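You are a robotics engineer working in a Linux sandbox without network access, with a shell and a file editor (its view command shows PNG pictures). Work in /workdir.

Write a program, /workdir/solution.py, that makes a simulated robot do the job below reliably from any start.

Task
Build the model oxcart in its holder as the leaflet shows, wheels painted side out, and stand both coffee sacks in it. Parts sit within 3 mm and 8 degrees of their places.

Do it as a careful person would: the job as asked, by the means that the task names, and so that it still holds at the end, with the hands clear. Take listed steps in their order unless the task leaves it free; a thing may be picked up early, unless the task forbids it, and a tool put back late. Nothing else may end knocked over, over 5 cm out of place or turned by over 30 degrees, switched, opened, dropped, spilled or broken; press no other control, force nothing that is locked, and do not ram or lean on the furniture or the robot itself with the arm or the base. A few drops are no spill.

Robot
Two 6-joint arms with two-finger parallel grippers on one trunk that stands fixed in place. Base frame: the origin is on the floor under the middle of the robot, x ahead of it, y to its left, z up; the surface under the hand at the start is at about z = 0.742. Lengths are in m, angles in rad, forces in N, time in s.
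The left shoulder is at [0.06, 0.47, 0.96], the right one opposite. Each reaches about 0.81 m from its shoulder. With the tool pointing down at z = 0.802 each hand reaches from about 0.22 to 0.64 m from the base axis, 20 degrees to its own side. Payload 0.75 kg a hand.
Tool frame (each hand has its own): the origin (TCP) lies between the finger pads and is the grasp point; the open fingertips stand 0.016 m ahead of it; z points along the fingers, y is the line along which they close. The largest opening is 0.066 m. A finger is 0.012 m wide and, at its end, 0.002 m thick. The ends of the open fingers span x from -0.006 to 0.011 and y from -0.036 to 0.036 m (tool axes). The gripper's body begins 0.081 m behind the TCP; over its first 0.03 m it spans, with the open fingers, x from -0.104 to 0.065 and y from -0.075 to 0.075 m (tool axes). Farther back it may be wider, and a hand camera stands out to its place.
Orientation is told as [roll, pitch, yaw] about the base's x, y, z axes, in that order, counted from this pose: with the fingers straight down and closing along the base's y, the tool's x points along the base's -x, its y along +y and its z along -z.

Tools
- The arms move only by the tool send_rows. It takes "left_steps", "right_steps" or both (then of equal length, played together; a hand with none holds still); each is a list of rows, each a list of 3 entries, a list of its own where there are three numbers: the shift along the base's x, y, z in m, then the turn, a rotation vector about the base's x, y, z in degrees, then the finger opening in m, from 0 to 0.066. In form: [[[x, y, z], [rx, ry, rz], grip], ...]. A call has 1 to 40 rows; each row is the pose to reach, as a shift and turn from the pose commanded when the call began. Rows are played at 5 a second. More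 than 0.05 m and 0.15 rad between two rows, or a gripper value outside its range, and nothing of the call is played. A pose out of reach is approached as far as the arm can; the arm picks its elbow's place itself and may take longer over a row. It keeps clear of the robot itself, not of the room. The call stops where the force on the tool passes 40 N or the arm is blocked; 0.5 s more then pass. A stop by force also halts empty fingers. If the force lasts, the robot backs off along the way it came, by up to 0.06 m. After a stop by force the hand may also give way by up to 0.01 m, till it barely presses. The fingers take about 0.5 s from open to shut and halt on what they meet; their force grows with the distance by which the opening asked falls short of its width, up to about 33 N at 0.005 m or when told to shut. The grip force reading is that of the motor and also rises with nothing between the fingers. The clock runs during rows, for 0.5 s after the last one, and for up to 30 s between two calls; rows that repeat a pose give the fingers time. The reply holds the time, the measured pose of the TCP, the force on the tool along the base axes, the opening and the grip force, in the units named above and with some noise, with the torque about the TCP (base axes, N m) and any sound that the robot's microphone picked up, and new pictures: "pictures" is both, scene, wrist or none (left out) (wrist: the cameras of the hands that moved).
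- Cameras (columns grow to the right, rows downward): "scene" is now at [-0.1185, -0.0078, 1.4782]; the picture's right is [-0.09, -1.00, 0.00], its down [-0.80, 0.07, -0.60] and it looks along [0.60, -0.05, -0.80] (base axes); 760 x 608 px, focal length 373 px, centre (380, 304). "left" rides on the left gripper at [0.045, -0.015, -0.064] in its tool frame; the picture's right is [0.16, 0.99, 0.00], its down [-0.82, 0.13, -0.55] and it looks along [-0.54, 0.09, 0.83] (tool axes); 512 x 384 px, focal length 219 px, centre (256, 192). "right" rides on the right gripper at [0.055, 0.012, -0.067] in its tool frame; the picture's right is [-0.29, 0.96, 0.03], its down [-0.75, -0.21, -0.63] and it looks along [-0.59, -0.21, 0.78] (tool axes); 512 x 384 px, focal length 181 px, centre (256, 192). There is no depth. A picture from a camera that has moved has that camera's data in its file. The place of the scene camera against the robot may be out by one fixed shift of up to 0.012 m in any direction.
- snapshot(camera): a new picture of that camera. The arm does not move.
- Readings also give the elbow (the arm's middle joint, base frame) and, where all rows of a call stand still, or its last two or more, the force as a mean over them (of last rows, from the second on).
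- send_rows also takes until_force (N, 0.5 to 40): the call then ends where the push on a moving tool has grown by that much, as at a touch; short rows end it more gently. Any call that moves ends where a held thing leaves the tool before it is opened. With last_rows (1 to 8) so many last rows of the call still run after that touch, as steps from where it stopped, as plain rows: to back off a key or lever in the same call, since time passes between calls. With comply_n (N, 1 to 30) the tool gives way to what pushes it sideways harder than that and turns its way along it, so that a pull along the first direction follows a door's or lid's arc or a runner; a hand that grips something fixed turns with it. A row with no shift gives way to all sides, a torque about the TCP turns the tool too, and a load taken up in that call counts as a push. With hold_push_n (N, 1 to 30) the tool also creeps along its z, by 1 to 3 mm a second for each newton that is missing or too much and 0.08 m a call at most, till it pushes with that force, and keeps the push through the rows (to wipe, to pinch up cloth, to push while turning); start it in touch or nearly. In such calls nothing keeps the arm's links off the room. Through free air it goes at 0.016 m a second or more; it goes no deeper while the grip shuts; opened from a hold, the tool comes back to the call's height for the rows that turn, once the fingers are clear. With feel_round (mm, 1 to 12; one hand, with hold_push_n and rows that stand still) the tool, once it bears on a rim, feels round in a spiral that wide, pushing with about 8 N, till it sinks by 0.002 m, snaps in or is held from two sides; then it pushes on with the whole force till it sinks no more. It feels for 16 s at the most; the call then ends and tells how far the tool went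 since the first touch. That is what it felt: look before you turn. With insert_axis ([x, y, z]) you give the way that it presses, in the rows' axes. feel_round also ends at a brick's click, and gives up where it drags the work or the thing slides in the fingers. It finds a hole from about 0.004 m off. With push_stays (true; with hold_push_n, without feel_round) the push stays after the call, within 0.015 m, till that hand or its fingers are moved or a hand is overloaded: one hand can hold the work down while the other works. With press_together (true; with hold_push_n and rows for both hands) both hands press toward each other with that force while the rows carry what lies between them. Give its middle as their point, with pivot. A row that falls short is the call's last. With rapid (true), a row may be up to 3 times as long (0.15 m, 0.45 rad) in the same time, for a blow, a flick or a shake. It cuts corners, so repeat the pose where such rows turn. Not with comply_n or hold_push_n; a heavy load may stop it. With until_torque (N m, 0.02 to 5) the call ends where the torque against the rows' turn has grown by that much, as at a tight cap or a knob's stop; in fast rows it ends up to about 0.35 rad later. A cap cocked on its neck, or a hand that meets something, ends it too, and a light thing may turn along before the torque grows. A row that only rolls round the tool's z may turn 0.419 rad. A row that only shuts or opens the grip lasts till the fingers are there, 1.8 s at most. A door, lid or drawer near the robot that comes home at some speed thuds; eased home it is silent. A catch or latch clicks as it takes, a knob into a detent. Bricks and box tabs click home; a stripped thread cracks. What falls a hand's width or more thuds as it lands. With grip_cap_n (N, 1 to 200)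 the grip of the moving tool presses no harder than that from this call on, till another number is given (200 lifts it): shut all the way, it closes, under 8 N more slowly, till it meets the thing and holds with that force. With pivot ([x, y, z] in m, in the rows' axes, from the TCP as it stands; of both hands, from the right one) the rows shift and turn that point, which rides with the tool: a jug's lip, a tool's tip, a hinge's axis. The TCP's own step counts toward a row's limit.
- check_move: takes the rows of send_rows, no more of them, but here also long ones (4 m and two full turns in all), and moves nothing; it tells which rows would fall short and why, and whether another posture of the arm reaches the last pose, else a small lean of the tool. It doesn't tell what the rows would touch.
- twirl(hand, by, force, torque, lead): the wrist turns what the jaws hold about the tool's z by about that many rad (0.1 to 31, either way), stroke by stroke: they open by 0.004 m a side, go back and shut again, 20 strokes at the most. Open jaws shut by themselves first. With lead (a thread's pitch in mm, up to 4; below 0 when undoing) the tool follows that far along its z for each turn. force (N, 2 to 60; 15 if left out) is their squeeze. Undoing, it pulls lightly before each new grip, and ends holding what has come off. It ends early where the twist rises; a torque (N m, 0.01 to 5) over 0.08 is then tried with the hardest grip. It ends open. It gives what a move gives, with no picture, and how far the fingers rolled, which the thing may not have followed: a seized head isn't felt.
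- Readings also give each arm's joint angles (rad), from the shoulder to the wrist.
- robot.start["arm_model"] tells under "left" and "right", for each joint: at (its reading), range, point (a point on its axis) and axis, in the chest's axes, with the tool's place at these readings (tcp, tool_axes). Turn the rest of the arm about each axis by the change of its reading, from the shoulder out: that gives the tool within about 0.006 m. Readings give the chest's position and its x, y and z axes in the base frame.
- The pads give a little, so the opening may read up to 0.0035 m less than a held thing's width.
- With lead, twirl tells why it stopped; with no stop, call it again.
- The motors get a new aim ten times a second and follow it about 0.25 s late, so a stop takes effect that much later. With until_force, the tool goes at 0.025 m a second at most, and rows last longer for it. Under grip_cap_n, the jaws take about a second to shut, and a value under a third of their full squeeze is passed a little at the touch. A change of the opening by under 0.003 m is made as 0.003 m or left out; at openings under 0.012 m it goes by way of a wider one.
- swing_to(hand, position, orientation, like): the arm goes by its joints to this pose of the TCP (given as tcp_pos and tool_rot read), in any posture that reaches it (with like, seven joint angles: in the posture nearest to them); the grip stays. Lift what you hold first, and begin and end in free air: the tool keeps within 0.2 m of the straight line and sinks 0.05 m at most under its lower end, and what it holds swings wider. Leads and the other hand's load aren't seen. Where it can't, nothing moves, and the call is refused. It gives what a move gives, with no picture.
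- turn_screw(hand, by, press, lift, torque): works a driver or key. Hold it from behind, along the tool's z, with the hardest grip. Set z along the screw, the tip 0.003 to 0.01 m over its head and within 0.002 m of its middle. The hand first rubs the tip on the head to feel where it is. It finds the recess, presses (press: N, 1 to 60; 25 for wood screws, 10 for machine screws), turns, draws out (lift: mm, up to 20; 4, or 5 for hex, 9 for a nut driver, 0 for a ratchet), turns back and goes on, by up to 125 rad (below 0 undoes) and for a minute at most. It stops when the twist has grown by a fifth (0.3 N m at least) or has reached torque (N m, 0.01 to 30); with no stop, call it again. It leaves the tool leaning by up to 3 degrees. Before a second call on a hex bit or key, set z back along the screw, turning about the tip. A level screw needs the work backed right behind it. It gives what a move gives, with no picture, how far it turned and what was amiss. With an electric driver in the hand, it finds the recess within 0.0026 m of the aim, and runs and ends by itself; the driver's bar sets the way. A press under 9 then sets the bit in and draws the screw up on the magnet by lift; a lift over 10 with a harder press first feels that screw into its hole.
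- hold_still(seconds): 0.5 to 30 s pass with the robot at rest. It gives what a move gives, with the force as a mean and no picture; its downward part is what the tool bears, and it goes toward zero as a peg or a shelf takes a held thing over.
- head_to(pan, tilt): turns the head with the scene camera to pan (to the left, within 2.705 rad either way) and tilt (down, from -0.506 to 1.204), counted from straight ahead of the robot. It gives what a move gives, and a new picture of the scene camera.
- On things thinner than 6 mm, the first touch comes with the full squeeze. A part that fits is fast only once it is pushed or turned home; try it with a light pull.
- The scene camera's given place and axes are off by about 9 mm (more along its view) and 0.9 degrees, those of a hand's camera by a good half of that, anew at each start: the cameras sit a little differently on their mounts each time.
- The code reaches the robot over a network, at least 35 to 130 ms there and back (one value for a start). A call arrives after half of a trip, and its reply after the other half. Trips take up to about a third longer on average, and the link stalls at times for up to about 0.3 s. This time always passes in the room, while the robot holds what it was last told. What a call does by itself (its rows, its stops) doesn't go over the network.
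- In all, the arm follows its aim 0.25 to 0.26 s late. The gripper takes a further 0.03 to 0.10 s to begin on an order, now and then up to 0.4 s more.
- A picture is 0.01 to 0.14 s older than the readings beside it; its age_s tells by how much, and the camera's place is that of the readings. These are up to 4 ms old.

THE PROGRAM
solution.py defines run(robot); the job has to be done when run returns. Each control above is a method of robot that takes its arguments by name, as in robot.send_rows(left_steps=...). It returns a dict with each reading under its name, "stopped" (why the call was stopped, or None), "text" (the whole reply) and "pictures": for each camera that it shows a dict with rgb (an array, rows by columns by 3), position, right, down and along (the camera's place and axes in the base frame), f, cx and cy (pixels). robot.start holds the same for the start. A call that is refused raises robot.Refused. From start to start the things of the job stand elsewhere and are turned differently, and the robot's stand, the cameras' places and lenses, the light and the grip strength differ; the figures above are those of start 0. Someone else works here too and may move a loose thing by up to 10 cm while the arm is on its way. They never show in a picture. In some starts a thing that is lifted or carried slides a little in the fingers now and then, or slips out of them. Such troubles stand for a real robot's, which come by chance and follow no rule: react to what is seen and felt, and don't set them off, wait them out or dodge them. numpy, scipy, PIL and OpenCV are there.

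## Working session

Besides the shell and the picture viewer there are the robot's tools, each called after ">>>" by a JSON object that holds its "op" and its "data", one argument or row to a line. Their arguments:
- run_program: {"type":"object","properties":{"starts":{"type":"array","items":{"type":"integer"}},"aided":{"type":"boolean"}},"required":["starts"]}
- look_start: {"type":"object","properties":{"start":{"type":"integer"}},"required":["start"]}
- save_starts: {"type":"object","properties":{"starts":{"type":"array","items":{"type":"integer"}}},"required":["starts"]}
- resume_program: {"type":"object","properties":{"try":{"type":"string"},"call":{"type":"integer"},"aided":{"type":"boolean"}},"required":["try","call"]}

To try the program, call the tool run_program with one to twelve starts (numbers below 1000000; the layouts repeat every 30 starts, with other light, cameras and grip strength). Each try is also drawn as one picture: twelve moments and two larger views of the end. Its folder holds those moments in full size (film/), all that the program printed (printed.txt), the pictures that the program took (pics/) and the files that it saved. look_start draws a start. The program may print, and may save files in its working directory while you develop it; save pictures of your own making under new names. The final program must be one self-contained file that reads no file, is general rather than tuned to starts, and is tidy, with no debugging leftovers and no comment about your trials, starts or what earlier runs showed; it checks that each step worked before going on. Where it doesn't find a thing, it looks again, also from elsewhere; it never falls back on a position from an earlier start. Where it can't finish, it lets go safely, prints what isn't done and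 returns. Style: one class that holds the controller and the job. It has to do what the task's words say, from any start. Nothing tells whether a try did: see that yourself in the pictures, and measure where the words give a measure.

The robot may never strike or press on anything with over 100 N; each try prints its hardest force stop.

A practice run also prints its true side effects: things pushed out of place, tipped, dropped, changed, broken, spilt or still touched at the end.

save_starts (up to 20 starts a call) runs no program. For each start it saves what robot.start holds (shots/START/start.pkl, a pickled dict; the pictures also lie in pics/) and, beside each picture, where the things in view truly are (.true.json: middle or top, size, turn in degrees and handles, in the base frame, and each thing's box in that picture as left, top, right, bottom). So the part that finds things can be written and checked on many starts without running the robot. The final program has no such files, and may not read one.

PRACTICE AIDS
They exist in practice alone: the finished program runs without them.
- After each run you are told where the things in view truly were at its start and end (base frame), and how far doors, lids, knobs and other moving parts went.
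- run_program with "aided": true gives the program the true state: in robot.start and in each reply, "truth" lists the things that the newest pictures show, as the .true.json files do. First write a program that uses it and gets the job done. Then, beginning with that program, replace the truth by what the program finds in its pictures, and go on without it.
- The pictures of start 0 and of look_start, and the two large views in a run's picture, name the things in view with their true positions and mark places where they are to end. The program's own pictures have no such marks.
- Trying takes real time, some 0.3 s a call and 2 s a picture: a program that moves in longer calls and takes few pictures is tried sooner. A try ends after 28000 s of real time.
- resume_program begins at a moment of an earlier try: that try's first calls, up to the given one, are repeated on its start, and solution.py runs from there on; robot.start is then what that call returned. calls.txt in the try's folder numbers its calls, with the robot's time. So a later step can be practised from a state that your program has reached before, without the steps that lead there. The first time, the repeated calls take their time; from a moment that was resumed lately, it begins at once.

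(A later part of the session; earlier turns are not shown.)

```bash
cd /workdir && cat src/60_see.py src/65_find.py
```

```text
    # ------------------------------------------------------------ seeing

    @staticmethod
    def stated_eye(picture):
        left, _, right = np.linalg.svd(np.array([picture["right"], picture["down"], picture["along"]]).T)
        return pose(left @ right, picture["position"])

    def eye(self, view, tuning, stray):
        """The camera's pose when it took the view."""
        if view.camera == "scene":
            return view.stated @ nudged(np.eye(4), tuning[MOUNT["scene"]] + stray)
        tool = links(view.camera, view.read[view.camera] + tuning[OFFSETS[view.camera]] + stray)[2]
        return tool @ self.arms[view.camera].mount @ nudged(np.eye(4), tuning[MOUNT[view.camera]])

    def snap(self, camera):
        picture = self.note(self.robot.snapshot(camera=camera))["pictures"][camera]
        view = Record(camera=camera, rgb=np.ascontiguousarray(picture["rgb"], np.uint8), f=float(picture["f"]),
                      centre=np.array([picture["cx"], picture["cy"]], np.float32) - 0.5, stated=self.stated_eye(picture),
                      cache={}, moves={side: arm.moves for side, arm in self.arms.items()},
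                      read={side: arm.read for side, arm in self.arms.items()},
                      gap={side: arm.gap for side, arm in self.arms.items()})
        self.register(view, {side: arm.stray for side, arm in self.arms.items()})
        return view

    def register(self, view, strays):
        """Notes in the view where its camera and the robot's parts were."""
        view.eye, view.robot = self.eye(view, self.tuning, strays.get(view.camera, 0)), []
        for side in SIDES:
            solids = arm_solids(side, view.read[side] + self.tuning[OFFSETS[side]] + strays.get(side, 0), view.gap[side])
            view.robot += solids[:2] if side == view.camera else solids

    def sight(self, view, body, margin=0.3):
        """A body in a view, with what may stand in front of it."""
        others = [(*self.solid(other), 0 if other.kind in ROUGH else margin)
                  for other in self.bodies if other.known and other is not body]
        others += [(*solid, 0.8) for solid in view.robot]
        solids = [self.solid(body)] + others
        rays = np.array([apply(solid[1], solid[0].middle) for solid in solids]) - view.eye[:3, 3]
        radii = np.array([1.1 * MM * solid[0].radius for solid in solids]) + 0.005
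        cones = np.where(radii < norm(rays), np.arcsin(np.minimum(radii / norm(rays), 1)), np.pi)
        ahead = ((np.arccos(np.clip(unit(rays) @ unit(rays[0]), -1, 1)) < cones + cones[0])
                 & (norm(rays) - radii < norm(rays[0]) + radii[0]))
        return Record(view=view, body=body, shape=body.shape,
                      screens=[(shape, np.linalg.inv(matrix) @ view.eye, swell)
                               for shape, matrix, swell in itertools.compress(others, ahead[1:])])

    def fit(self, views, doubts, rounds=3):
        """Lays bodies on the views without changing anything yet; doubts pairs each with its spread."""
        bodies = [body for body, _ in doubts]
        sights = [self.sight(view, body) for view in views for body in bodies]
        postures = sorted({(side, sight.view.moves.get(side, 0)) for sight in sights
                           for side in [sight.view.camera] + ([sight.body.holder.side] if sight.body.holder else [])})

        def unpack(values):
            twists = values.reshape(-1, 6)
            return (dict(zip(postures, twists)),
                    [self.displaced(body, twist) for body, twist in zip(bodies, twists[len(postures):])])

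        def place_all(values):
            (strays, frames), placed = unpack(values), []
            for view in views:
                stray = {side: strays.get((side, view.moves.get(side, 0))) for side in MOUNT}
                back = inverse(self.eye(view, self.tuning, stray[view.camera]))
                for body, frame in zip(bodies, frames):
                    if body.holder:
                        side = body.holder.side
                        frame = links(side, view.read[side] + self.tuning[OFFSETS[side]] + stray[side])[2] @ frame
                    placed.append(back @ scaled(frame, self.tuning[SCALE]))
            return np.array(placed)

        spread = np.concatenate([STRAY] * len(postures) + [np.multiply(doubt, [MM] * 3 + [DEG] * 3) for _, doubt in doubts])
        values = fit_models(sights, place_all, np.zeros(len(spread)), np.diag(spread ** 2), rounds)[0]
        strays, frames = unpack(values)
        for sight, matrix in zip(sights, place_all(values)):
            sight.placed = matrix
        own = [sight for sight in sights if sight.body is bodies[0] and sight.count >= 6]
        weights = np.array([np.sqrt(sight.count) for sight in own])
        score = weights @ [sight.score for sight in own] / (weights.sum() + 1e-6)
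        backing = weights @ [sight.edges.backing.mean() for sight in own] / (weights.sum() + 1e-6)
        return Record(strays=strays, frames=frames, sights=sights, own=own, score=score, backing=backing,
                      count=sum(sight.count for sight in own))

    def displaced(self, body, twist):
        """The body's pose shifted, and turned about its core."""
        core = shift(body.shape.core * self.mm)
        return nudged(body.pose @ core, twist) @ inverse(core)

    def viewpoint(self, arm, target, heading, lean, distance, roll=None, avoid=(), margin=20, subject=None):
        """Joint angles from which the hand's camera sees the target about from the wished direction."""
        lens = apply(arm.mount, self.tuning[MOUNT[arm.side]][:3])
        grid = np.array(list(itertools.product(np.arange(-6, 6) * 25 * DEG, np.arange(-3, 4) * 12 * DEG)))
        gazes = np.array([aim(heading + a, np.clip(lean + b, 0, 80 * DEG)) for a, b in grid])
        rolls = np.array([rz(k * np.pi / 6) @ ry(0.28) for k in range(12)])
        ranges = distance * np.array([1, 1.25, 1.6, 2.2])
        tools = np.zeros((len(gazes), len(rolls), len(ranges), 4, 4))
        tools[..., :3, :3] = (gazes[:, None] @ rolls)[:, :, None]
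        eyes = target - gazes[:, None, None, :, 2] * ranges[:, None] + 0 * tools[..., :3, 3]
        tools[..., :3, 3] = eyes - tools[..., :3, :3] @ lens
        joints = joints_for(arm.side, tools)
        cost = (0.3 * strain(joints) + 8 * (1 - gazes[:, :, 2] @ aim(heading, lean)[:, 2])[:, None, None]
                + 3 * np.log(ranges / distance))
        cost += np.nan_to_num(0.15 * np.abs(joints - self.joints(arm)).max(axis=-1) if roll is None
                              else 0.5 * np.abs(joints[..., 5] - roll))
        obstacles = self.scenery() + self.robot_solids(OTHER[arm.side]) + list(avoid)
        screens = self.scenery(subject) + (list(avoid) or self.robot_solids(OTHER[arm.side]))
        for shape, matrix in screens:
            back = np.linalg.inv(matrix)
            if distance_to(shape, apply(back, [target]))[0] > 0:
                hidden = cast(shape, apply(back, target), apply(back, eyes[:, 0].reshape(-1, 3))) < 1
                cost += 5 * hidden.reshape(-1, 1, len(ranges))
        for index in np.argsort(cost, axis=None)[:300]:
            choice = joints.reshape(-1, 6)[index]
            if np.isfinite(choice).all() and self.arm_room(arm, choice, obstacles, margin + 1) >= margin:
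                return choice
        raise Trouble("nowhere to look from")

    # ------------------------------------------------------------ calibrating

    @staticmethod
    def cart_frame(tuning):
        return pose(rz(tuning[CART][3]), tuning[CART][:3])

    def adopt(self, tuning):
        self.tuning = tuning
        self.cart.pose = self.cart_frame(tuning)
        self.table = self.cart.pose[2, 3] - BED_HEIGHT * self.mm

    def fit_mount(self, arm):
        """Finds where the camera sits on the hand from the fingers in its pictures."""
        views = []
        for opening in (0.025, WIDE):
            self.set_grip(arm, opening)
            views.append(self.snap(arm.side))
        sights = [Record(view=view, shape=SHAPES["finger tip"], screens=(), matrix=matrix)
                  for view in views for _, matrix in fingers_at(np.eye(4), view.gap[arm.side])]

        def place_all(values):
            return np.array([inverse(arm.mount @ nudged(np.eye(4), values)) @ sight.matrix for sight in sights])

        results = []
        for x, y, z in itertools.product((-3, 3), (-3, 3), (-20, -10, 0, 10, 20)):
            values, _ = fit_models(sights, place_all, np.array([x, y, z, 0, 0, 0]) * MM,
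                                   np.diag([3, 3, 5, 6, 6, 6]) ** 2 * 1e-6, 4)
            results.append((np.mean([sight.score for sight in sights]), values))
        self.tuning[MOUNT[arm.side]] = max(results, key=lambda result: result[0])[1]

    def learn_from(self, view, doubt):
        """Corrects the tuning from the cart in one view, and returns the doubt that is left."""
        self.register(view, {})
        sight = self.sight(view, self.cart, 4)

        def place_all(values):
            return (inverse(self.eye(view, values, values[35:])) @ scaled(self.cart_frame(values), values[SCALE]))[None]

        joint = np.diag(np.r_[np.zeros(35), STRAY ** 2])
        joint[:35, :35] = doubt
        values, joint = fit_models([sight], place_all, np.r_[self.tuning, np.zeros(6)], joint, 4)
        view.score = sight.score
        if sight.count < 60 or sight.score < 0.6:
            return doubt
        self.adopt(values[:35])
        return joint[:35, :35]

    def calibrate(self):
        """Finds the cart, and with it the model's size and the errors of the joints and cameras."""
        scene = self.snap("scene")
        chart, yaws = self.chart([scene]), [rz(angle * DEG) for angle in range(-40, 41, 4)]
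        self.cart = self.add_body("cart", self.search(chart, SHAPES["cart"], yaws)[0])
        self.tuning[CART] = np.r_[self.cart.pose[:3, 3], bearing(self.cart.pose[:, 0])]
        self.leaflet = self.add_body("leaflet", self.search(chart, SHAPES["leaflet"], yaws)[0])
        for arm in self.arms.values():
            self.fit_mount(arm)
        first = np.diag(np.r_[50, 20, 20, 8, 50, 6, 6, 12, 12, 12, 12, [1.5, 1.5, 2, 6, 6, 6] * 2,
                              [20, 6, 6, 40, 15, 40] * 2] * 1e-3) ** 2
        doubt, views = self.learn_from(scene, first), [scene]
        unknown = (make_shape([(box((150, 950), 700, (0, 105)), "plain")], spacing=50), scaled(shift(self.table * UP)))
        for arm in self.arms.values():
            side = np.sign(SHOULDERS[arm.side][1])
            for x, y, turned, lean, distance, roll in SURVEY:
                target = apply(self.cart.pose, [x * MM, 0, -0.03]) if y is None else np.array([x * MM, side * y * MM, self.table])
                heading = bearing(target - SHOULDERS[arm.side]) + side * turned * DEG
                self.travel(arm, self.viewpoint(arm, target, heading, lean * DEG, distance * MM, side * roll * DEG,
                                                [unknown], 30, self.cart))
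                views.append(self.snap(arm.side))
                doubt = self.learn_from(views[-1], doubt)
            self.park(arm)
        doubt = first / 4
        for view in sorted(views, key=lambda view: -view.score):
            doubt = self.learn_from(view, doubt)
        for view in views:
            self.register(view, {})
        return views

    # ------------------------------------------------------------ finding things

    def chart(self, views, centre=(0, 0, 0), radius=2.0, ceiling=0.03):
        """The spots below a ceiling on which things may lie, and how sharply each view shows them."""
        cells = np.array(list(itertools.product(range(48, 280), range(-215, 215))))
        cells = cells[norm(cells * 0.003 - centre[:2]) < radius]
        spots = np.c_[cells * 0.003, np.full(len(cells), self.table)]
        scenery = self.scenery()
        if scenery:
            fall = free_way(scenery, spots + ceiling * UP, spots)
            cells, spots = cells[fall > 0], (spots + np.outer(1 - fall, ceiling * UP))[fall > 0]
        sharp = np.zeros((len(views), len(spots)), np.float32)
        for view, row in zip(views, sharp):
            seen = apply(inverse(view.eye), spots + 0.007 * UP)
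            shown = np.flatnonzero((seen[:, 2] > 0.05) & in_frame(view, project(view, seen), 8))
            shown = shown[free_way(scenery + view.robot, view.eye[:3, 3], spots[shown] + 0.007 * UP) == 1]
            row[shown] = view.f * MM / norm(seen[shown])
        return Record(views=views, cells=cells, spots=spots, sharp=sharp)

    def resting(self, shape, rotation, spot):
        """The pose of a shape that lies with its core over a spot."""
        offset = -rotation @ shape.core
        offset[2] = -(shape.corners @ rotation[2]).min()
        return pose(rotation, spot + offset * self.mm)

    def is_vacant(self, shape, frame):
        inner = scaled(frame, self.tuning[SCALE]) @ shift(shape.core) * [0.7, 0.7, 0.7, 1] @ shift(-shape.core)
        return clearance([(shape, inner)], self.scenery(), 0) > -1

    def search(self, chart, shape, rotations, count=8):
        """The poses on the chart at which the shape matches the views best."""
        stride = 1 if shape.radius < 25 else 2
        keep = (chart.cells % stride == 0).all(axis=1)
        spots, weight = chart.spots[keep], np.minimum(chart.sharp[:, keep], 1)
        weight *= (-chart.sharp[:, keep]).argsort(axis=0).argsort(axis=0) < 6
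        if shape.solids[0][1] in ("red", "yellow"):
            height = apply(self.resting(shape, rotations[0], np.zeros(3)), shape.core * self.mm)
            tint = np.zeros(len(spots))
            for view, row in zip(chart.views, weight):
                pixels = (project(view, apply(inverse(view.eye), spots[row > 0] + height)) / 2).astype(int)
                paints = paint_map(view, 2, PAINTS.index(shape.solids[0][1]))
                tint[row > 0] += row[row > 0] * paints[tuple(np.clip(pixels[:, ::-1], 0, np.array(paints.shape) - 1).T)]
            weight *= tint > 0.15 * weight.sum(axis=0)
        spots, weight = spots[weight.any(axis=0)], weight[:, weight.any(axis=0)]
        ratings = np.zeros((len(rotations), len(spots)))
        tiles = spots[:, :2] // (0.1 if len(chart.views) > 1 else 0.2) @ [1, 100]
        for tile in np.unique(tiles):
            index = np.flatnonzero(tiles == tile)
            middle = spots[index].mean(axis=0)
            for rotation, rating in zip(rotations, ratings):
                matrix = scaled(self.resting(shape, rotation, middle), self.tuning[SCALE])
                sums = np.zeros((2, len(index)))
                for view, row in zip(chart.views, weight[:, index]):
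                    if row.any():
                        step = int(np.clip(round(2.2 * stride * view.f * MM / norm(view.eye[:3, 3] - middle)), 1, 5))
                        offsets = (spots[index[row > 0]] - middle) @ view.eye[:3, :3]
                        sums[:, row > 0] += row[row > 0] * slide_over(view, shape, inverse(view.eye) @ matrix, offsets, step)
                rating[index] = sums[0] / (sums[1] + 0.3)
        found = []
        while len(found) < count and ratings.size and ratings.max() > 0.03:
            which, spot = np.unravel_index(ratings.argmax(), ratings.shape)
            frame = self.resting(shape, rotations[which], spots[spot])
            vacant = self.is_vacant(shape, frame)
            if vacant:
                found.append(frame)
                self.rated = getattr(self, 'rated', []) + [ratings.max()]  # DEV
            ratings[:, norm(spots - spots[spot]) < (np.clip(0.6 * shape.radius, 12, 30) if vacant else 7) * MM] = 0
        return found

    def examine(self, body, views, doubt):
        """The best fit of a body near its pose to the views that show it best."""
        matrix = self.solid(body)[1]
        shares = [len(visible_edges(view, body.shape, inverse(view.eye) @ matrix, self.sight(view, body).screens).index)
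                  for view in views]
        views, first, results = [views[k] for k in np.argsort(shares)[-8:]], body.pose, []
        for angle in np.arange(0, 22.5, 5.6) if body.shape is SHAPES["wheel"] else [0]:
            body.pose = first @ pose(rz(angle * DEG))
            results.append(self.fit(views, [(body, doubt)]))
        body.pose = first
        return max(results, key=lambda result: result.backing)

    def turn_post(self, post, result):
        """Turns the post's pose by quarter turns till its grooves lie where all views so far show them."""
        post.signs = post.signs + sum(groove_signs(sight) for sight in result.own)
        striped = (post.signs[0] - 0.15 * post.signs[1]) / (post.signs[1] + 0.3)
        quarters = np.argmax(striped + np.roll(striped, -1))
        post.pose, post.signs = post.pose @ pose(rz(quarters * QUARTER)), np.roll(post.signs, -quarters, axis=1)
        return quarters

    def locate(self, bodies, chart, views, lies):
        """Looks for bodies of one kind on the chart."""
        body = bodies[0]
        shape = ROUGH.get(body.kind, body.shape)
        rotations = [rz(angle * DEG) @ rotation for rotation, period in lies
                     for angle in np.arange(0, period, min(22.5, 500 / shape.radius))]
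        results = []
        self.rated = []  # DEV
        for frame in self.search(chart, shape, rotations, 3 + 2 * len(bodies)):
            trial = Record(**{**vars(body), "pose": frame, "shape": body.shape if body.kind == "wheel" else shape})
            results.append(self.examine(trial, views, (3, 3, 1, 0.3, 0.3, 250 / shape.radius)))
        self.tried = results  # DEV
        for result in sorted(results, key=lambda result: 1.5 / np.sqrt(result.count + 1) - result.backing):
            missing = [body for body in bodies if not body.known]
            if missing and result.score > 0.55 + 1.5 / np.sqrt(result.count + 1) and self.is_vacant(body.shape, result.frames[0]):
                missing[0].pose, missing[0].known = result.frames[0], True

    def seat(self, stand, place, angle=0):
        return stand.pose @ pose(rz(angle * DEG), np.array(place) * self.mm)

    def take_stock(self, views):
        """Finds the stands with their parts, then the loose parts."""
        self.block, self.rack = self.add_body("block"), self.add_body("rack")
        for stand in (self.block, self.rack):
            self.locate([stand], self.chart(views[:1]), views, LIES[stand.kind])
        stock = [self.add_body("post", self.seat(self.block, place)) for place in BLOCK_SEATS]
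        stock += [self.add_body(kind, self.seat(self.rack, place))
                  for kind, place in zip(("side board", "end board") * 2, RACK_SEATS)]
        for body in stock:
            body.stocked = True
            for _ in range(2):
                result = self.examine(body, views, (1, 1, 0.5, 1, 1, 3))
                body.pose = result.frames[0]
                if body.kind != "post" or not self.turn_post(body, result):
                    break
            body.score = result.score  # DEV
        for group in ({"wheel": 2, "yoke": 1, "sack": 2}, {"collar": 2, "pin": 3}):
            chart = self.chart(views)
            for kind, count in group.items():
                self.locate([self.add_body(kind) for _ in range(count)], chart, views, LIES[kind][:1])
```

```bash
cd /workdir && cat src/70_plan.py src/90_run.py tmp/pl.py dev/mk.sh dev/debug.py dev/t_survey.py dev/ed.py dev/load.py
```

```text
    # ------------------------------------------------------------ planning

    def goal_frame(self, target, height=0.0):
        return self.cart.pose @ pose(target.rotation, (target.place + height * target.way) * self.mm)

    def ghosts(self):
        """The room that the parts still to come will take up, the wheels' way on included."""
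        return [(SHAPES[target.kind], scaled(self.goal_frame(target, height), self.tuning[SCALE]))
                for target in LEAFLET if not self.part_at(target)
                for height in (range(0, 70, 13) if target.kind == "wheel" else [0])]

    def part_at(self, target):
        return next((body for body in self.bodies if body.home is target), None)

    @staticmethod
    def symmetries(kind):
        return np.array([pose(rz(2 * np.pi * k / SYMMETRY[kind])) for k in range(SYMMETRY[kind])])

    def grips(self, body):
        """The tool's poses on the body; the last one is the present grip if it is held."""
        points, tools, widths, costs = GRIPS[body.kind]
        tools, widths = tools.copy(), widths * self.mm
        tools[:, :3, 3] += points * self.mm
        if body.holder:
            tools, widths, costs = np.r_[tools, [inverse(body.pose)]], np.r_[widths, body.holder.width], np.r_[costs, 0]
        return Record(tools=tools, widths=widths, costs=costs, slop=1.5 * (np.arange(len(tools)) >= len(points)))

    def options(self, body, grips, frames, costs=0.0, shifts=np.zeros((1, 3))):
        """Every way in which an arm reaches the body at these poses, each pose moved by each shift."""
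        turned = np.array(frames)[:, None] @ self.symmetries(body.kind)
        tools = turned[:, :, None] @ grips.tools
        up, height = tools[..., 2, :3], (tools[..., 2, 3] - self.table) / MM
        palm = height + (up @ SHAPES["palm"].corners.T).min(axis=-1)
        up = np.where([0, 1, 0], -np.abs(up), up)
        tips = height + (up @ SHAPES["finger"].corners.T).min(axis=-1) + up[..., 1] * (grips.widths / MM / 2 + 4)
        frame, variant, grip = np.nonzero((palm > 5 - grips.slop) & (tips > -grips.slop))
        cost = (costs + np.zeros(len(frames)))[frame] + grips.costs[grip] + 0.1 * np.maximum(12 - palm[frame, variant, grip], 0)
        tools = np.repeat(tools[frame, variant, grip][:, None], len(shifts), axis=1)
        tools[..., :3, 3] += shifts
        cost = cost[:, None] + np.array([strain(joints_for(side, tools)) for side in SIDES])
        side, row, moved = np.nonzero(np.isfinite(cost))
        return Record(side=side, grip=grip[row], frame=frame[row], tool=tools[row, moved], cost=cost[side, row, moved],
                      station=frame[row] * len(shifts) + moved, stations=len(frames) * len(shifts), steps={})

    def rest_options(self, body, grips):
        """The ways to lay the body down on a free spot of the table."""
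        spots = np.array(list(itertools.product(np.arange(0.2, 0.56, 0.025), np.arange(-0.5, 0.51, 0.025), [0])))
        space = np.min([distance_to(shape, apply(np.linalg.inv(matrix), spots + (self.table + height) * UP))
                        for shape, matrix in self.scenery(body) + self.ghosts() for height in (0.005, 0.07)], axis=0)
        space = space - body.shape.radius
        merit = np.minimum(space, 50) + self.rng.uniform(0, 25, len(spots)) - 25 * np.abs(spots[:, 1])
        spots = spots[np.argsort(-merit)[:45]]
        lies = [(rz(angle * DEG) @ rotation, 3 * number) for number, (rotation, period) in
                enumerate(LIES[body.kind][:2 if body.kind == "collar" else 1]) for angle in range(0, period, 20)]
        dislike = 8 * (body.kind in ("post", "side board", "end board"))
        return self.options(body, grips, [self.resting(body.shape, rotation, self.table * UP) for rotation, _ in lies],
                            np.array([cost + dislike for _, cost in lies]), spots)

    def hand_room(self, side, tool, gap, obstacles):
        """The room in mm round the fingers and round the rest of the arm."""
        joints = joints_for(side, tool)
        if not np.isfinite(joints).all():
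            return -99, -99
        solids = arm_solids(side, joints, gap)
        return self.room(solids[:2], obstacles, 4), self.room(solids[2:4], obstacles, 12)

    def way_out(self, side, tool, gap, obstacles, ways, load=None, slop=0.0):
        """The first of the ways (lists of shifts) that is clear, and a cost for how tight it is."""
        for shifts in ways:
            cost, joints = 0.0, joints_for(side, np.array([tool, shift(shifts[-1]) @ tool]))
            stops = np.vstack([np.linspace(a, b, 2 + int(norm(b - a) / 0.012))
                               for a, b in zip([0.003 * unit(shifts[0]), *shifts], shifts)])
            for stop in stops if np.abs(joints[1] - joints[0]).max() < 0.8 else ():
                fingers, palm = self.hand_room(side, shift(stop) @ tool, gap, obstacles)
                if fingers < 1 - slop or palm < 4 - slop or (
                        load and clearance([(load[0], shift(stop) @ load[1])], obstacles, 3) < 1):
                    break
                cost = max(cost, 0.7 * max(2.5 - fingers, 0) + 0.2 * (12 - palm))
            else:
                if np.abs(joints[1] - joints[0]).max() < 0.8:
                    return shifts, cost
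        return None, np.inf

    def station(self, body, grips, options, index, obstacles, target=None, taking=False):
        """Works out one option: how the hand comes and goes, both empty and loaded."""
        side, grip, tool = SIDES[options.side[index]], options.grip[index], options.tool[index]
        step = Record(action=self.pick if taking else self.fit_in if target else self.lay_down, arm=self.arms[side],
                      tool=tool, frame=tool @ inverse(grips.tools[grip]), width=grips.widths[grip], cost=np.inf,
                      target=target, drop=target.drops[options.frame[index]] if target and not taking else 0)
        solid, slop = self.solid(body, step.frame), grips.slop[grip]
        back, level = -tool[:3, 2], unit(-tool[:3, 2] * [1, 1, 0])
        for slack, dislike in ((0.007, 0), (0.004, 1)) if taking else ((0.005, 0), (0.003, 0.5)):
            step.opening = min(step.width + 2 * slack, WIDE)
            fingers, palm = self.hand_room(side, tool, step.opening, obstacles + [solid])
            if fingers > -0.5 - slop and palm > 4 - slop:
                step.empty, cost = self.way_out(side, tool, step.opening, obstacles + [solid],
                                                [[0.04 * way] for way in (back, UP, unit(back + level))], slop=slop)
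                step.cost = cost + dislike
                if np.isfinite(cost):
                    break
        if np.isfinite(step.cost):
            ways, load = [[0.035 * UP], *([0.007 * UP, 0.01 * UP + 0.06 * rz(a) @ level] for a in (0, -0.8, 0.8))], solid
            if target:
                way = self.cart.pose[:3, :3] @ target.way
                inside = (self.goal_frame(target, target.depth) - step.frame)[:3, 3] @ way
                ways, load = [[(max(inside, 0) + 0.016) * way]], None
            elif body.stocked and taking:
                ways, load = ways[:1], None
            step.loaded, cost = self.way_out(side, tool, step.width, obstacles, ways, load, slop)
            step.cost += cost / 2
        return step

    def meeting(self, body, grips, giver, given, variant, taken):
        """Works out where and how one hand passes the body to the other."""
        sides = SIDES[giver], SIDES[1 - giver]
        tools = grips.tools[given], self.symmetries(body.kind)[variant] @ grips.tools[taken]
        gaps = np.minimum(grips.widths[[given, taken]] + [0.01, 0.014], WIDE)
        step = Record(action=self.hand_over, arm=self.arms[sides[1]], width=grips.widths[taken], opening=gaps[1], cost=np.inf)
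        for backs in ((0, 0), (0, 0.012), (0.012, 0), (0, 0.035), (0.035, 0)):
            first, second = (fingers_at(tool @ shift(-back * Z), gap) + [(SHAPES["palm"], scaled(tool @ shift(-back * Z)))]
                             for tool, gap, back in zip(tools, gaps, backs))
            if clearance(first, second, 7) < 6 or clearance(second, [self.solid(body, np.eye(4))], 3) < 2:
                return step
        frames = np.array([pose(turn(unit(self.rng.normal(size=3)) * self.rng.uniform(0, 1) ** 0.4 * np.pi)) for _ in range(800)] * 8)
        frames[:, :3, 3] = self.rng.uniform([0.2, -0.25, 0.08], [0.42, 0.25, 0.24], (len(frames), 3)) + self.table * UP
        joints = [joints_for(side, frames @ tool) for side, tool in zip(sides, tools)]
        over = apply(inverse(self.cart.pose), frames[:, :3, 3])
        cost = sum(strain(joints_for(side, frames @ tool @ shift(-back * Z)))
                   for side, tool in zip(sides, tools) for back in (0, 0.04))
        cost += 8 * (frames[:, 2, 3] - self.table) + 0.7 * ((np.abs(over[:, 1]) < 0.08) & (over[:, 0] > -0.24))
        cost += 0.15 * sum(np.nan_to_num(np.abs(angles[:, 3])) for angles in joints)
        for index in np.argsort(cost)[:40]:
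            if np.isfinite(cost[index]) and all(self.room(arm_solids(side, angles[index], WIDE)[:4], self.scenery(body), 26) > 25
                                                for side, angles in zip(sides, joints)):
                if self.room([self.solid(body, frames[index])], self.scenery(body), 26) > 25:
                    step.frame, step.tool, step.cost = frames[index], frames[index] @ tools[1], max(cost[index] - 3, 0) / 2
                    step.empty = [-0.04 * step.tool[:3, 2]]
                    break
        return step

    def choices(self, body, target):
        """All that may be done with the body on its way to the target."""
        grips = self.grips(body)
        lay = self.rest_options(body, grips)
        turned = self.symmetries(body.kind)[:, None] @ grips.tools
        facing = dot(grips.tools[:, None, None, :3, 2], turned[..., :3, 2])
        apart = norm((grips.tools[:, None, None] - turned) @ [3.5 * MM, 0, 12 * MM, 1])
        passing = np.where((facing < 0.35) & (apart > 0.02), 7 + 2 * np.maximum(facing + 0.4, 0) + grips.costs, np.inf)
        passing[..., grips.slop > 0] = np.inf
        take = Record(**{**vars(lay), "cost": self.taking_cost(lay) + np.where(grips.slop[lay.grip] > 0, np.inf, 6), "steps": {}})
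        fit = self.options(body, grips, [self.goal_frame(target, drop) for drop in target.drops], np.array(target.drops) / 8)
        return Record(grips=grips, lay=lay, take=take, fit=fit, passing=np.array([passing, passing]), meetings={})

    @staticmethod
    def taking_cost(options):
        """A camera that hangs below the fingers sees little of what they are to take."""
        return options.cost + 1.5 * np.maximum(-options.tool[:, 2, 0], 0)

    @staticmethod
    def prospects(choices):
        """The cost still to come for each hand and grip, and for each place of rest, with 0 to 2 new grips."""
        lay, take, fit = choices.lay, choices.take, choices.fit
        holds, rests = [np.full((2, len(choices.grips.tools)), np.inf)], []
        np.minimum.at(holds[0], (fit.side, fit.grip), fit.cost)
        for _ in range(2):
            rests.append(np.full(lay.stations, np.inf))
            np.minimum.at(rests[-1], take.station, take.cost + holds[-1][take.side, take.grip])
            hold = np.minimum(holds[-1], (choices.passing + holds[-1][::-1, None, None]).min(axis=(2, 3)))
            np.minimum.at(hold.ravel(), lay.side * hold.shape[1] + lay.grip, lay.cost + rests[-1][lay.station])
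            holds.append(hold)
        return holds, rests

    def plan(self, body, target, aside=False):
        """The cheapest clear chain of steps that takes the body to the target, by way of the table if aside."""
        choices = self.choices(body, target)
        grips, lay, take, fit = choices.grips, choices.lay, choices.take, choices.fit
        first = self.options(body, grips, [self.where(body)])
        first.cost = self.taking_cost(first)
        near, later = self.scenery(body), self.scenery(body) + self.ghosts()

        def choose(options, costs, *details):
            index = costs.argmin() if len(costs) else None
            if index is None or not np.isfinite(costs[index]):
                raise Trouble("no way to bring the " + body.kind)
            if index not in options.steps:
                options.steps[index] = self.station(body, grips, options, index, *details)
                options.cost[index] += options.steps[index].cost
                surprises.append(options.steps[index].cost)
            chain.append(options.steps[index])
            return options.side[index], options.grip[index], options.station[index]

        for tries in range(1500):
            (holds, rests), chain, surprises = self.prospects(choices), [], [0.0]
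            if aside:
                holds[2][:] = np.inf
                np.minimum.at(holds[2], (lay.side, lay.grip), lay.cost + rests[1][lay.station])
            if body.holder:
                side, grip = SIDES.index(body.holder.side), len(grips.tools) - 1
            else:
                side, grip, _ = choose(first, first.cost + holds[2][first.side, first.grip], near, body.entered, True)
            for left in (1, 0, -1):
                if np.isinf(sum(surprises)):
                    break
                fitting = np.where((fit.side == side) & (fit.grip == grip), fit.cost, np.inf)
                forced = aside and left == 1
                if left < 0 or not forced and holds[0][side, grip] <= holds[left + 1][side, grip]:
                    choose(fit, fitting, near, target)
                    break
                laying = np.where((lay.side == side) & (lay.grip == grip), lay.cost + rests[left][lay.station], np.inf)
                passing = choices.passing[side, grip] + holds[left][1 - side]
                if forced or laying.min(initial=np.inf) <= passing.min():
                    spot = choose(lay, laying, near)[2]
                    side, grip, _ = choose(take, np.where(take.station == spot, take.cost + holds[left][take.side, take.grip],
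                                                          np.inf), later if aside else near, None, True)
                else:
                    key = (side, grip, *np.unravel_index(passing.argmin(), passing.shape))
                    if key not in choices.meetings:
                        choices.meetings[key] = self.meeting(body, grips, *key)
                        choices.passing[key] += choices.meetings[key].cost
                        surprises.append(choices.meetings[key].cost)
                    chain.append(choices.meetings[key])
                    side, grip = 1 - side, key[3]
            if sum(surprises) <= 0.3 + 0.02 * tries:
                self.tries = tries  # DEV
                return chain
        raise Trouble("no way to bring the " + body.kind)

    def choose_part(self, target):
        """The free part for the target that leaves the best ones for the like targets."""
        targets = [target] + [other for other in LEAFLET
                              if other.kind == target.kind and other is not target and not self.part_at(other)]
        bodies = [body for body in self.bodies if body.kind == target.kind and not body.home]
        costs = np.full((len(targets), len(bodies)), 60.0)
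        for row, other in zip(costs, targets):
            choices = self.choices(bodies[0], other)
            hold = self.prospects(choices)[0][2]
            for number, body in enumerate(bodies):
                if body.known:
                    first = self.options(body, choices.grips, [body.pose])
                    row[number] = (self.taking_cost(first) + hold[first.side, first.grip]).min(initial=60)
        costs[0] *= 1.01
        return bodies[min(itertools.permutations(range(len(bodies))), key=lambda order: costs[:, order].trace())[0]]

    def will_be_shut_in(self, body):
        """Whether the growing cart would hit the body or make it hard to take."""
        grips, ghosts = self.grips(body), self.ghosts()
        if clearance([self.solid(body)], ghosts) < 12:
            return True
        options = self.options(body, grips, [body.pose])
        for index in np.argsort(self.taking_cost(options))[:40]:
            now = self.station(body, grips, options, index, self.scenery(body), None, True).cost
            if self.station(body, grips, options, index, self.scenery(body) + ghosts, None, True).cost < now + 0.5:
                return False
        return True

def run(robot):
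    OxcartBuilder(robot).work()
exec(open('/workdir/dev/load.py').read())
for k in ('pick','fit_in','lay_down','hand_over'):
    if not hasattr(OxcartBuilder,k): exec(f'def {k}(s): pass\nOxcartBuilder.{k}={k}')
def show(c): return '>'.join(f"{s.action.__name__[0]}{s.arm.side[0].upper()}{np.arccos(-s.tool[2,2])/DEG*np.sign(s.tool[2,0]+1e-3):.0f}"+(f"d{s.drop}" if getattr(s,'drop',0) else '')+(f"!{x:.0f}" if (x:=s.cost+strain(joints_for(s.arm.side,s.tool)))>2.5 else '') for s in c)
for n in map(int,sys.argv[1:]):
    b,views=stocked_load(n);t=time.time();print(n,b.tuning[:5].round(3).tolist(),end=': ')
    for x in b.bodies: x.stocked=x.kind in('post','side board','end board')
    for x in b.bodies:
        if x.kind in('pin','collar','yoke','sack') and b.will_be_shut_in(x):
            try: c=b.plan(x,[g for g in LEAFLET if g.kind==x.kind][0],True);print('ASIDE',x.kind,show(c),end='; ');x.pose=c[1].frame
            except Trouble as e: print('ASIDE FAIL',x.kind,end='; ')
    for g in LEAFLET:
        x=b.choose_part(g);t1=time.time()
        try: c=b.plan(x,g);print(g.kind[:3],show(c),end='')
        except Trouble as e: print(g.kind[:3],'FAIL',end='')
        print('(%.0fs)'%(time.time()-t1) if time.time()-t1>5 else '',end='; ',flush=True)
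        x.pose=b.goal_frame(g);x.home=g
    print('%.0fs'%(time.time()-t))
#!/bin/sh
cd /workdir
if [ -z "$1" ]; then cat src/*.py > solution.py; else cat src/*.py dev/debug.py dev/t_$1.py > solution.py; fi
python -c "import ast;ast.parse(open('solution.py').read())"


# ======================= development harness
import pickle, time, os, sys, traceback
cv2.setNumThreads(1)
try:
    import ctypes, glob as _g
    for _f in _g.glob(os.path.dirname(np.__file__)+'/../*.libs/*openblas*'):
        _l=ctypes.CDLL(_f)
        for _n in ('scipy_openblas_set_num_threads64_','scipy_openblas_set_num_threads','openblas_set_num_threads64_','openblas_set_num_threads'):
            if hasattr(_l,_n): getattr(_l,_n)(1)
except Exception: pass
np.set_printoptions(precision=2, suppress=True, linewidth=220, legacy='1.25')
class Counted:
    def __init__(s, robot): s.r=robot; s.start=robot.start; s.Refused=robot.Refused; s.n=0; s.clock=0; s.wait=0; s.truth={}
    def __getattr__(s, k):
        def f(**a):
            t=time.time(); s.n+=1; r=getattr(s.r,k)(**a); s.wait+=time.time()-t; s.clock=r.get('clock',s.clock); s.last=r
            if r.get('truth'): s.truth=r['truth']
            if r.get('stopped') or 'heard' in r.get('text',''): LOG('!!',k,r.get('stopped'),[l for l in r['text'].split('\n') if 'heard' in l or 'stopped' in l])
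            return r
        return f
def LOG(*a):
    with open('log.txt','a') as f: print(f'[{ROBOT.n} {ROBOT.clock:.0f}s]',*[round(float(x),2) if isinstance(x,(float,np.floating)) else x for x in a],file=f)
def strip(v): return Record(**{**{k:x for k,x in vars(v).items() if k not in('clear','robot')},'cache':{}})
class Dev(OxcartBuilder):
    def learn_from(s, view, doubt):
        d=super().learn_from(view,doubt); LOG('learn',view.camera,view.score,d is not doubt,s.tuning[:5]*1000); return d
    def follow(s, arm, path, *a, **k):
        super().follow(arm,path,*a,**k)
        with open('moves.txt','a') as f: print(arm.side=='left', *arm.read, *(arm.aim-arm.read), *arm.way, arm.held.kind[:3] if arm.held else '-', file=f)
    def snap(s, camera):
        v=super().snap(camera); v.truth=ROBOT.last.get('truth'); v.call=ROBOT.n; return v
def run(robot):
    global ROBOT
    ROBOT=Counted(robot); t=time.time(); b=Dev(ROBOT)
    try: test(b)
    except Exception: LOG(traceback.format_exc()); print(traceback.format_exc()[-600:])
    print(f'calls {ROBOT.n} clock {ROBOT.clock:.0f} real {time.time()-t:.0f} wait {ROBOT.wait:.0f} cpu {time.process_time():.0f}')
def test(b):
    for arm in b.arms.values():
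        b.park(arm); b.reset_aim(arm)
    views=b.calibrate()
    LOG(b.tuning*1000, b.table*1000)
    pickle.dump(dict(views=[strip(v) for v in views],tuning=b.tuning,start={k:v for k,v in b.robot.start.items()},leaflet=b.leaflet.pose),open('survey.pkl','wb'))
    if os.path.exists('/workdir/tmp/servo'): servo(b)
def servo(b):
    for arm in b.arms.values():
        p=apply(b.cart.pose,[-.03,0,.04]);T=pose(aim(bearing(p-SHOULDERS[arm.side])*1.5,40*DEG),p);b.travel(arm,joints_for(arm.side,T))
        for i in range(30):
            G=shift(b.rng.normal(size=3)*[.004,.002,.001][i//10])@T if i%2==0 else G
            q0=b.joints(arm);b.glide(arm,G,pace=.003);q=joints_for(arm.side,G)
            LOG('want',((q-q0)*1000).round(0),'err',((b.joints(arm)-q)*1000).round(1),twist_between(G,b.tool(arm))[:3]@rz(q[0])*1000)
        LOG(arm.lag*1000);b.park(arm)
def sub(f,*pairs):
    import glob
    f=glob.glob('/workdir/src/%s_*.py'%f)[0] if isinstance(f,int) else f
    s=open(f).read()
    for a,b in zip(pairs[::2],pairs[1::2]):
        if isinstance(a,tuple):
            i=s.index(a[0]);j=s.index(a[1],i+1) if a[1] else len(s);s=s[:i]+b+s[j:]
        else:
            assert a in s,(f,a)
            s=s.replace(a,b)
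    open(f,'w').write(s)
# offline: a builder restored from a survey
exec(open('/workdir/dev/lib.py').read())
exec(compile(''.join(open(f).read() for f in sorted(glob.glob('/workdir/src/[5-8]*.py'))),'/workdir/tmp/cls.py','exec'))
open('/workdir/tmp/cls.py','w').write(''.join(open(f).read() for f in sorted(glob.glob('/workdir/src/[5-8]*.py'))))
cv2.setNumThreads(1);np.set_printoptions(precision=2,legacy='1.25')
NAMES={'painted wheel':'wheel','axle collar':'collar','grooved post':'post','linchpin':'pin','ox yoke':'yoke','little coffee sack':'sack','post block':'block'}
def surveys():
    out={}
    for f in sorted(glob.glob('/workdir/runs/*/survey.pkl')): out[int(f.split('start')[1].split('/')[0])]=f
    return dict(sorted(out.items()))
def load(f,cls=None):
    if isinstance(f,int): f=surveys()[f]
    d=pickle.load(open(f,'rb'));b=(cls or OxcartBuilder)(Record(start=d['start']))
    b.cart=b.add_body('cart',np.eye(4));b.adopt(d['tuning']);b.leaflet=b.add_body('leaflet',d['leaflet']);T={}
    for i,v in enumerate(d['views']):
        if not hasattr(v,'moves'): v.moves={s:i for s in SIDES}
        b.register(v,{})
        for t in getattr(v,'truth',None) or d['start'].get('truth') or []: T[t['name'],tuple(t['centre'])]=t
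    b.truth=list(T.values());return b,d['views']
def truth_of(b,kind,frame):
    c=apply(frame,SHAPES[kind].middle*b.mm);ts=[t for t in b.truth if NAMES.get(t['name'],t['name'])==kind]
    if not ts: return np.full(3,999.),0
    t=min(ts,key=lambda t:norm(c-t['centre']));return (c-t['centre'])*1000,wrap(bearing(frame[:,0])-t['yaw']*DEG)/DEG
def draw(b,v,bodies=None,k=2,crop=None):
    im=cv2.resize(v.rgb[...,::-1],None,fx=k,fy=k,interpolation=cv2.INTER_CUBIC)
    for body in bodies or [x for x in b.bodies if x.known]:
        e=visible_edges(v,body.shape,inverse(v.eye)@b.solid(body)[1],b.sight(v,body).screens)
        for p in e.pixel: cv2.circle(im,tuple(np.rint((p+.5)*k-.5).astype(int)),0,(0,255,0),-1)
    return im
def stocked_load(n,cls=None):
    b,views=load(n,cls)
    for k,p in pickle.load(open(f'/workdir/tmp/stock{n}.pkl','rb'))[2:]: setattr(b,k,b.add_body(k,p))
    return b,views
def closeup(b,v,bodies,size=400,half=None,plain=False):
    c=apply(inverse(v.eye),np.mean([apply(b.solid(x)[1],x.shape.middle) for x in bodies],axis=0));p=project(v,c)
    h=(half or bodies[0].shape.radius*1.3)*MM*v.f/c[2];k=size/(2*h);M=np.array([[k,0,-k*(p[0]-h)],[0,k,-k*(p[1]-h)]])
    im=cv2.warpAffine(v.rgb[...,::-1],M,(size,size),flags=cv2.INTER_CUBIC)
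    for body in [] if plain else bodies:
        e=visible_edges(v,body.shape,inverse(v.eye)@b.solid(body)[1],b.sight(v,body).screens)
        for q in e.pixel: cv2.circle(im,tuple(np.rint(M@np.r_[q,1]).astype(int)),1,(0,255,0),-1)
    return im
```

```bash
cd /workdir && cat dev/lib.py | head -60; ls runs runs/013* | head -60; cat start0/pics/000_scene.true.json 2>/dev/null | head -30
```

```text
import os;os.environ['OPENBLAS_NUM_THREADS']='1'
import sys,pickle,glob,time,json
for f in sorted(glob.glob('/workdir/src/[1-4]*.py')): exec(compile(open(f).read(),f,'exec'))
np.set_printoptions(precision=3,suppress=True,linewidth=200)
def sheet(ims,cols,name='tmp/m.png'):
    h=max(i.shape[0] for i in ims);w=max(i.shape[1] for i in ims)
    ims=[cv2.copyMakeBorder(i,0,h-i.shape[0],0,w-i.shape[1],0) for i in ims]
    while len(ims)%cols: ims.append(np.zeros_like(ims[0]))
    cv2.imwrite('/workdir/'+name,np.vstack([np.hstack(ims[i:i+cols]) for i in range(0,len(ims),cols)]))
runs:
002_start1
004_start0
005_start0
005_start12
006_start12
007_start12
008_start12
009_start0
009_start12
010_start0
010_start12
011_start0
011_start12
011_start3
011_start5
012_start0
013_start1
013_start10
013_start11
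013_start13
013_start2
013_start20
013_start22
013_start23
013_start24
013_start25
013_start6
013_start8

runs/013_start1:
calls.txt
film
film.png
log.txt
moves.txt
pics
printed.txt
solution.py
survey.pkl

runs/013_start10:
calls.txt
film
film.png
log.txt
moves.txt
pics
printed.txt
solution.py
survey.pkl

runs/013_start11:
calls.txt
film
film.png
log.txt
moves.txt
pics
printed.txt
```

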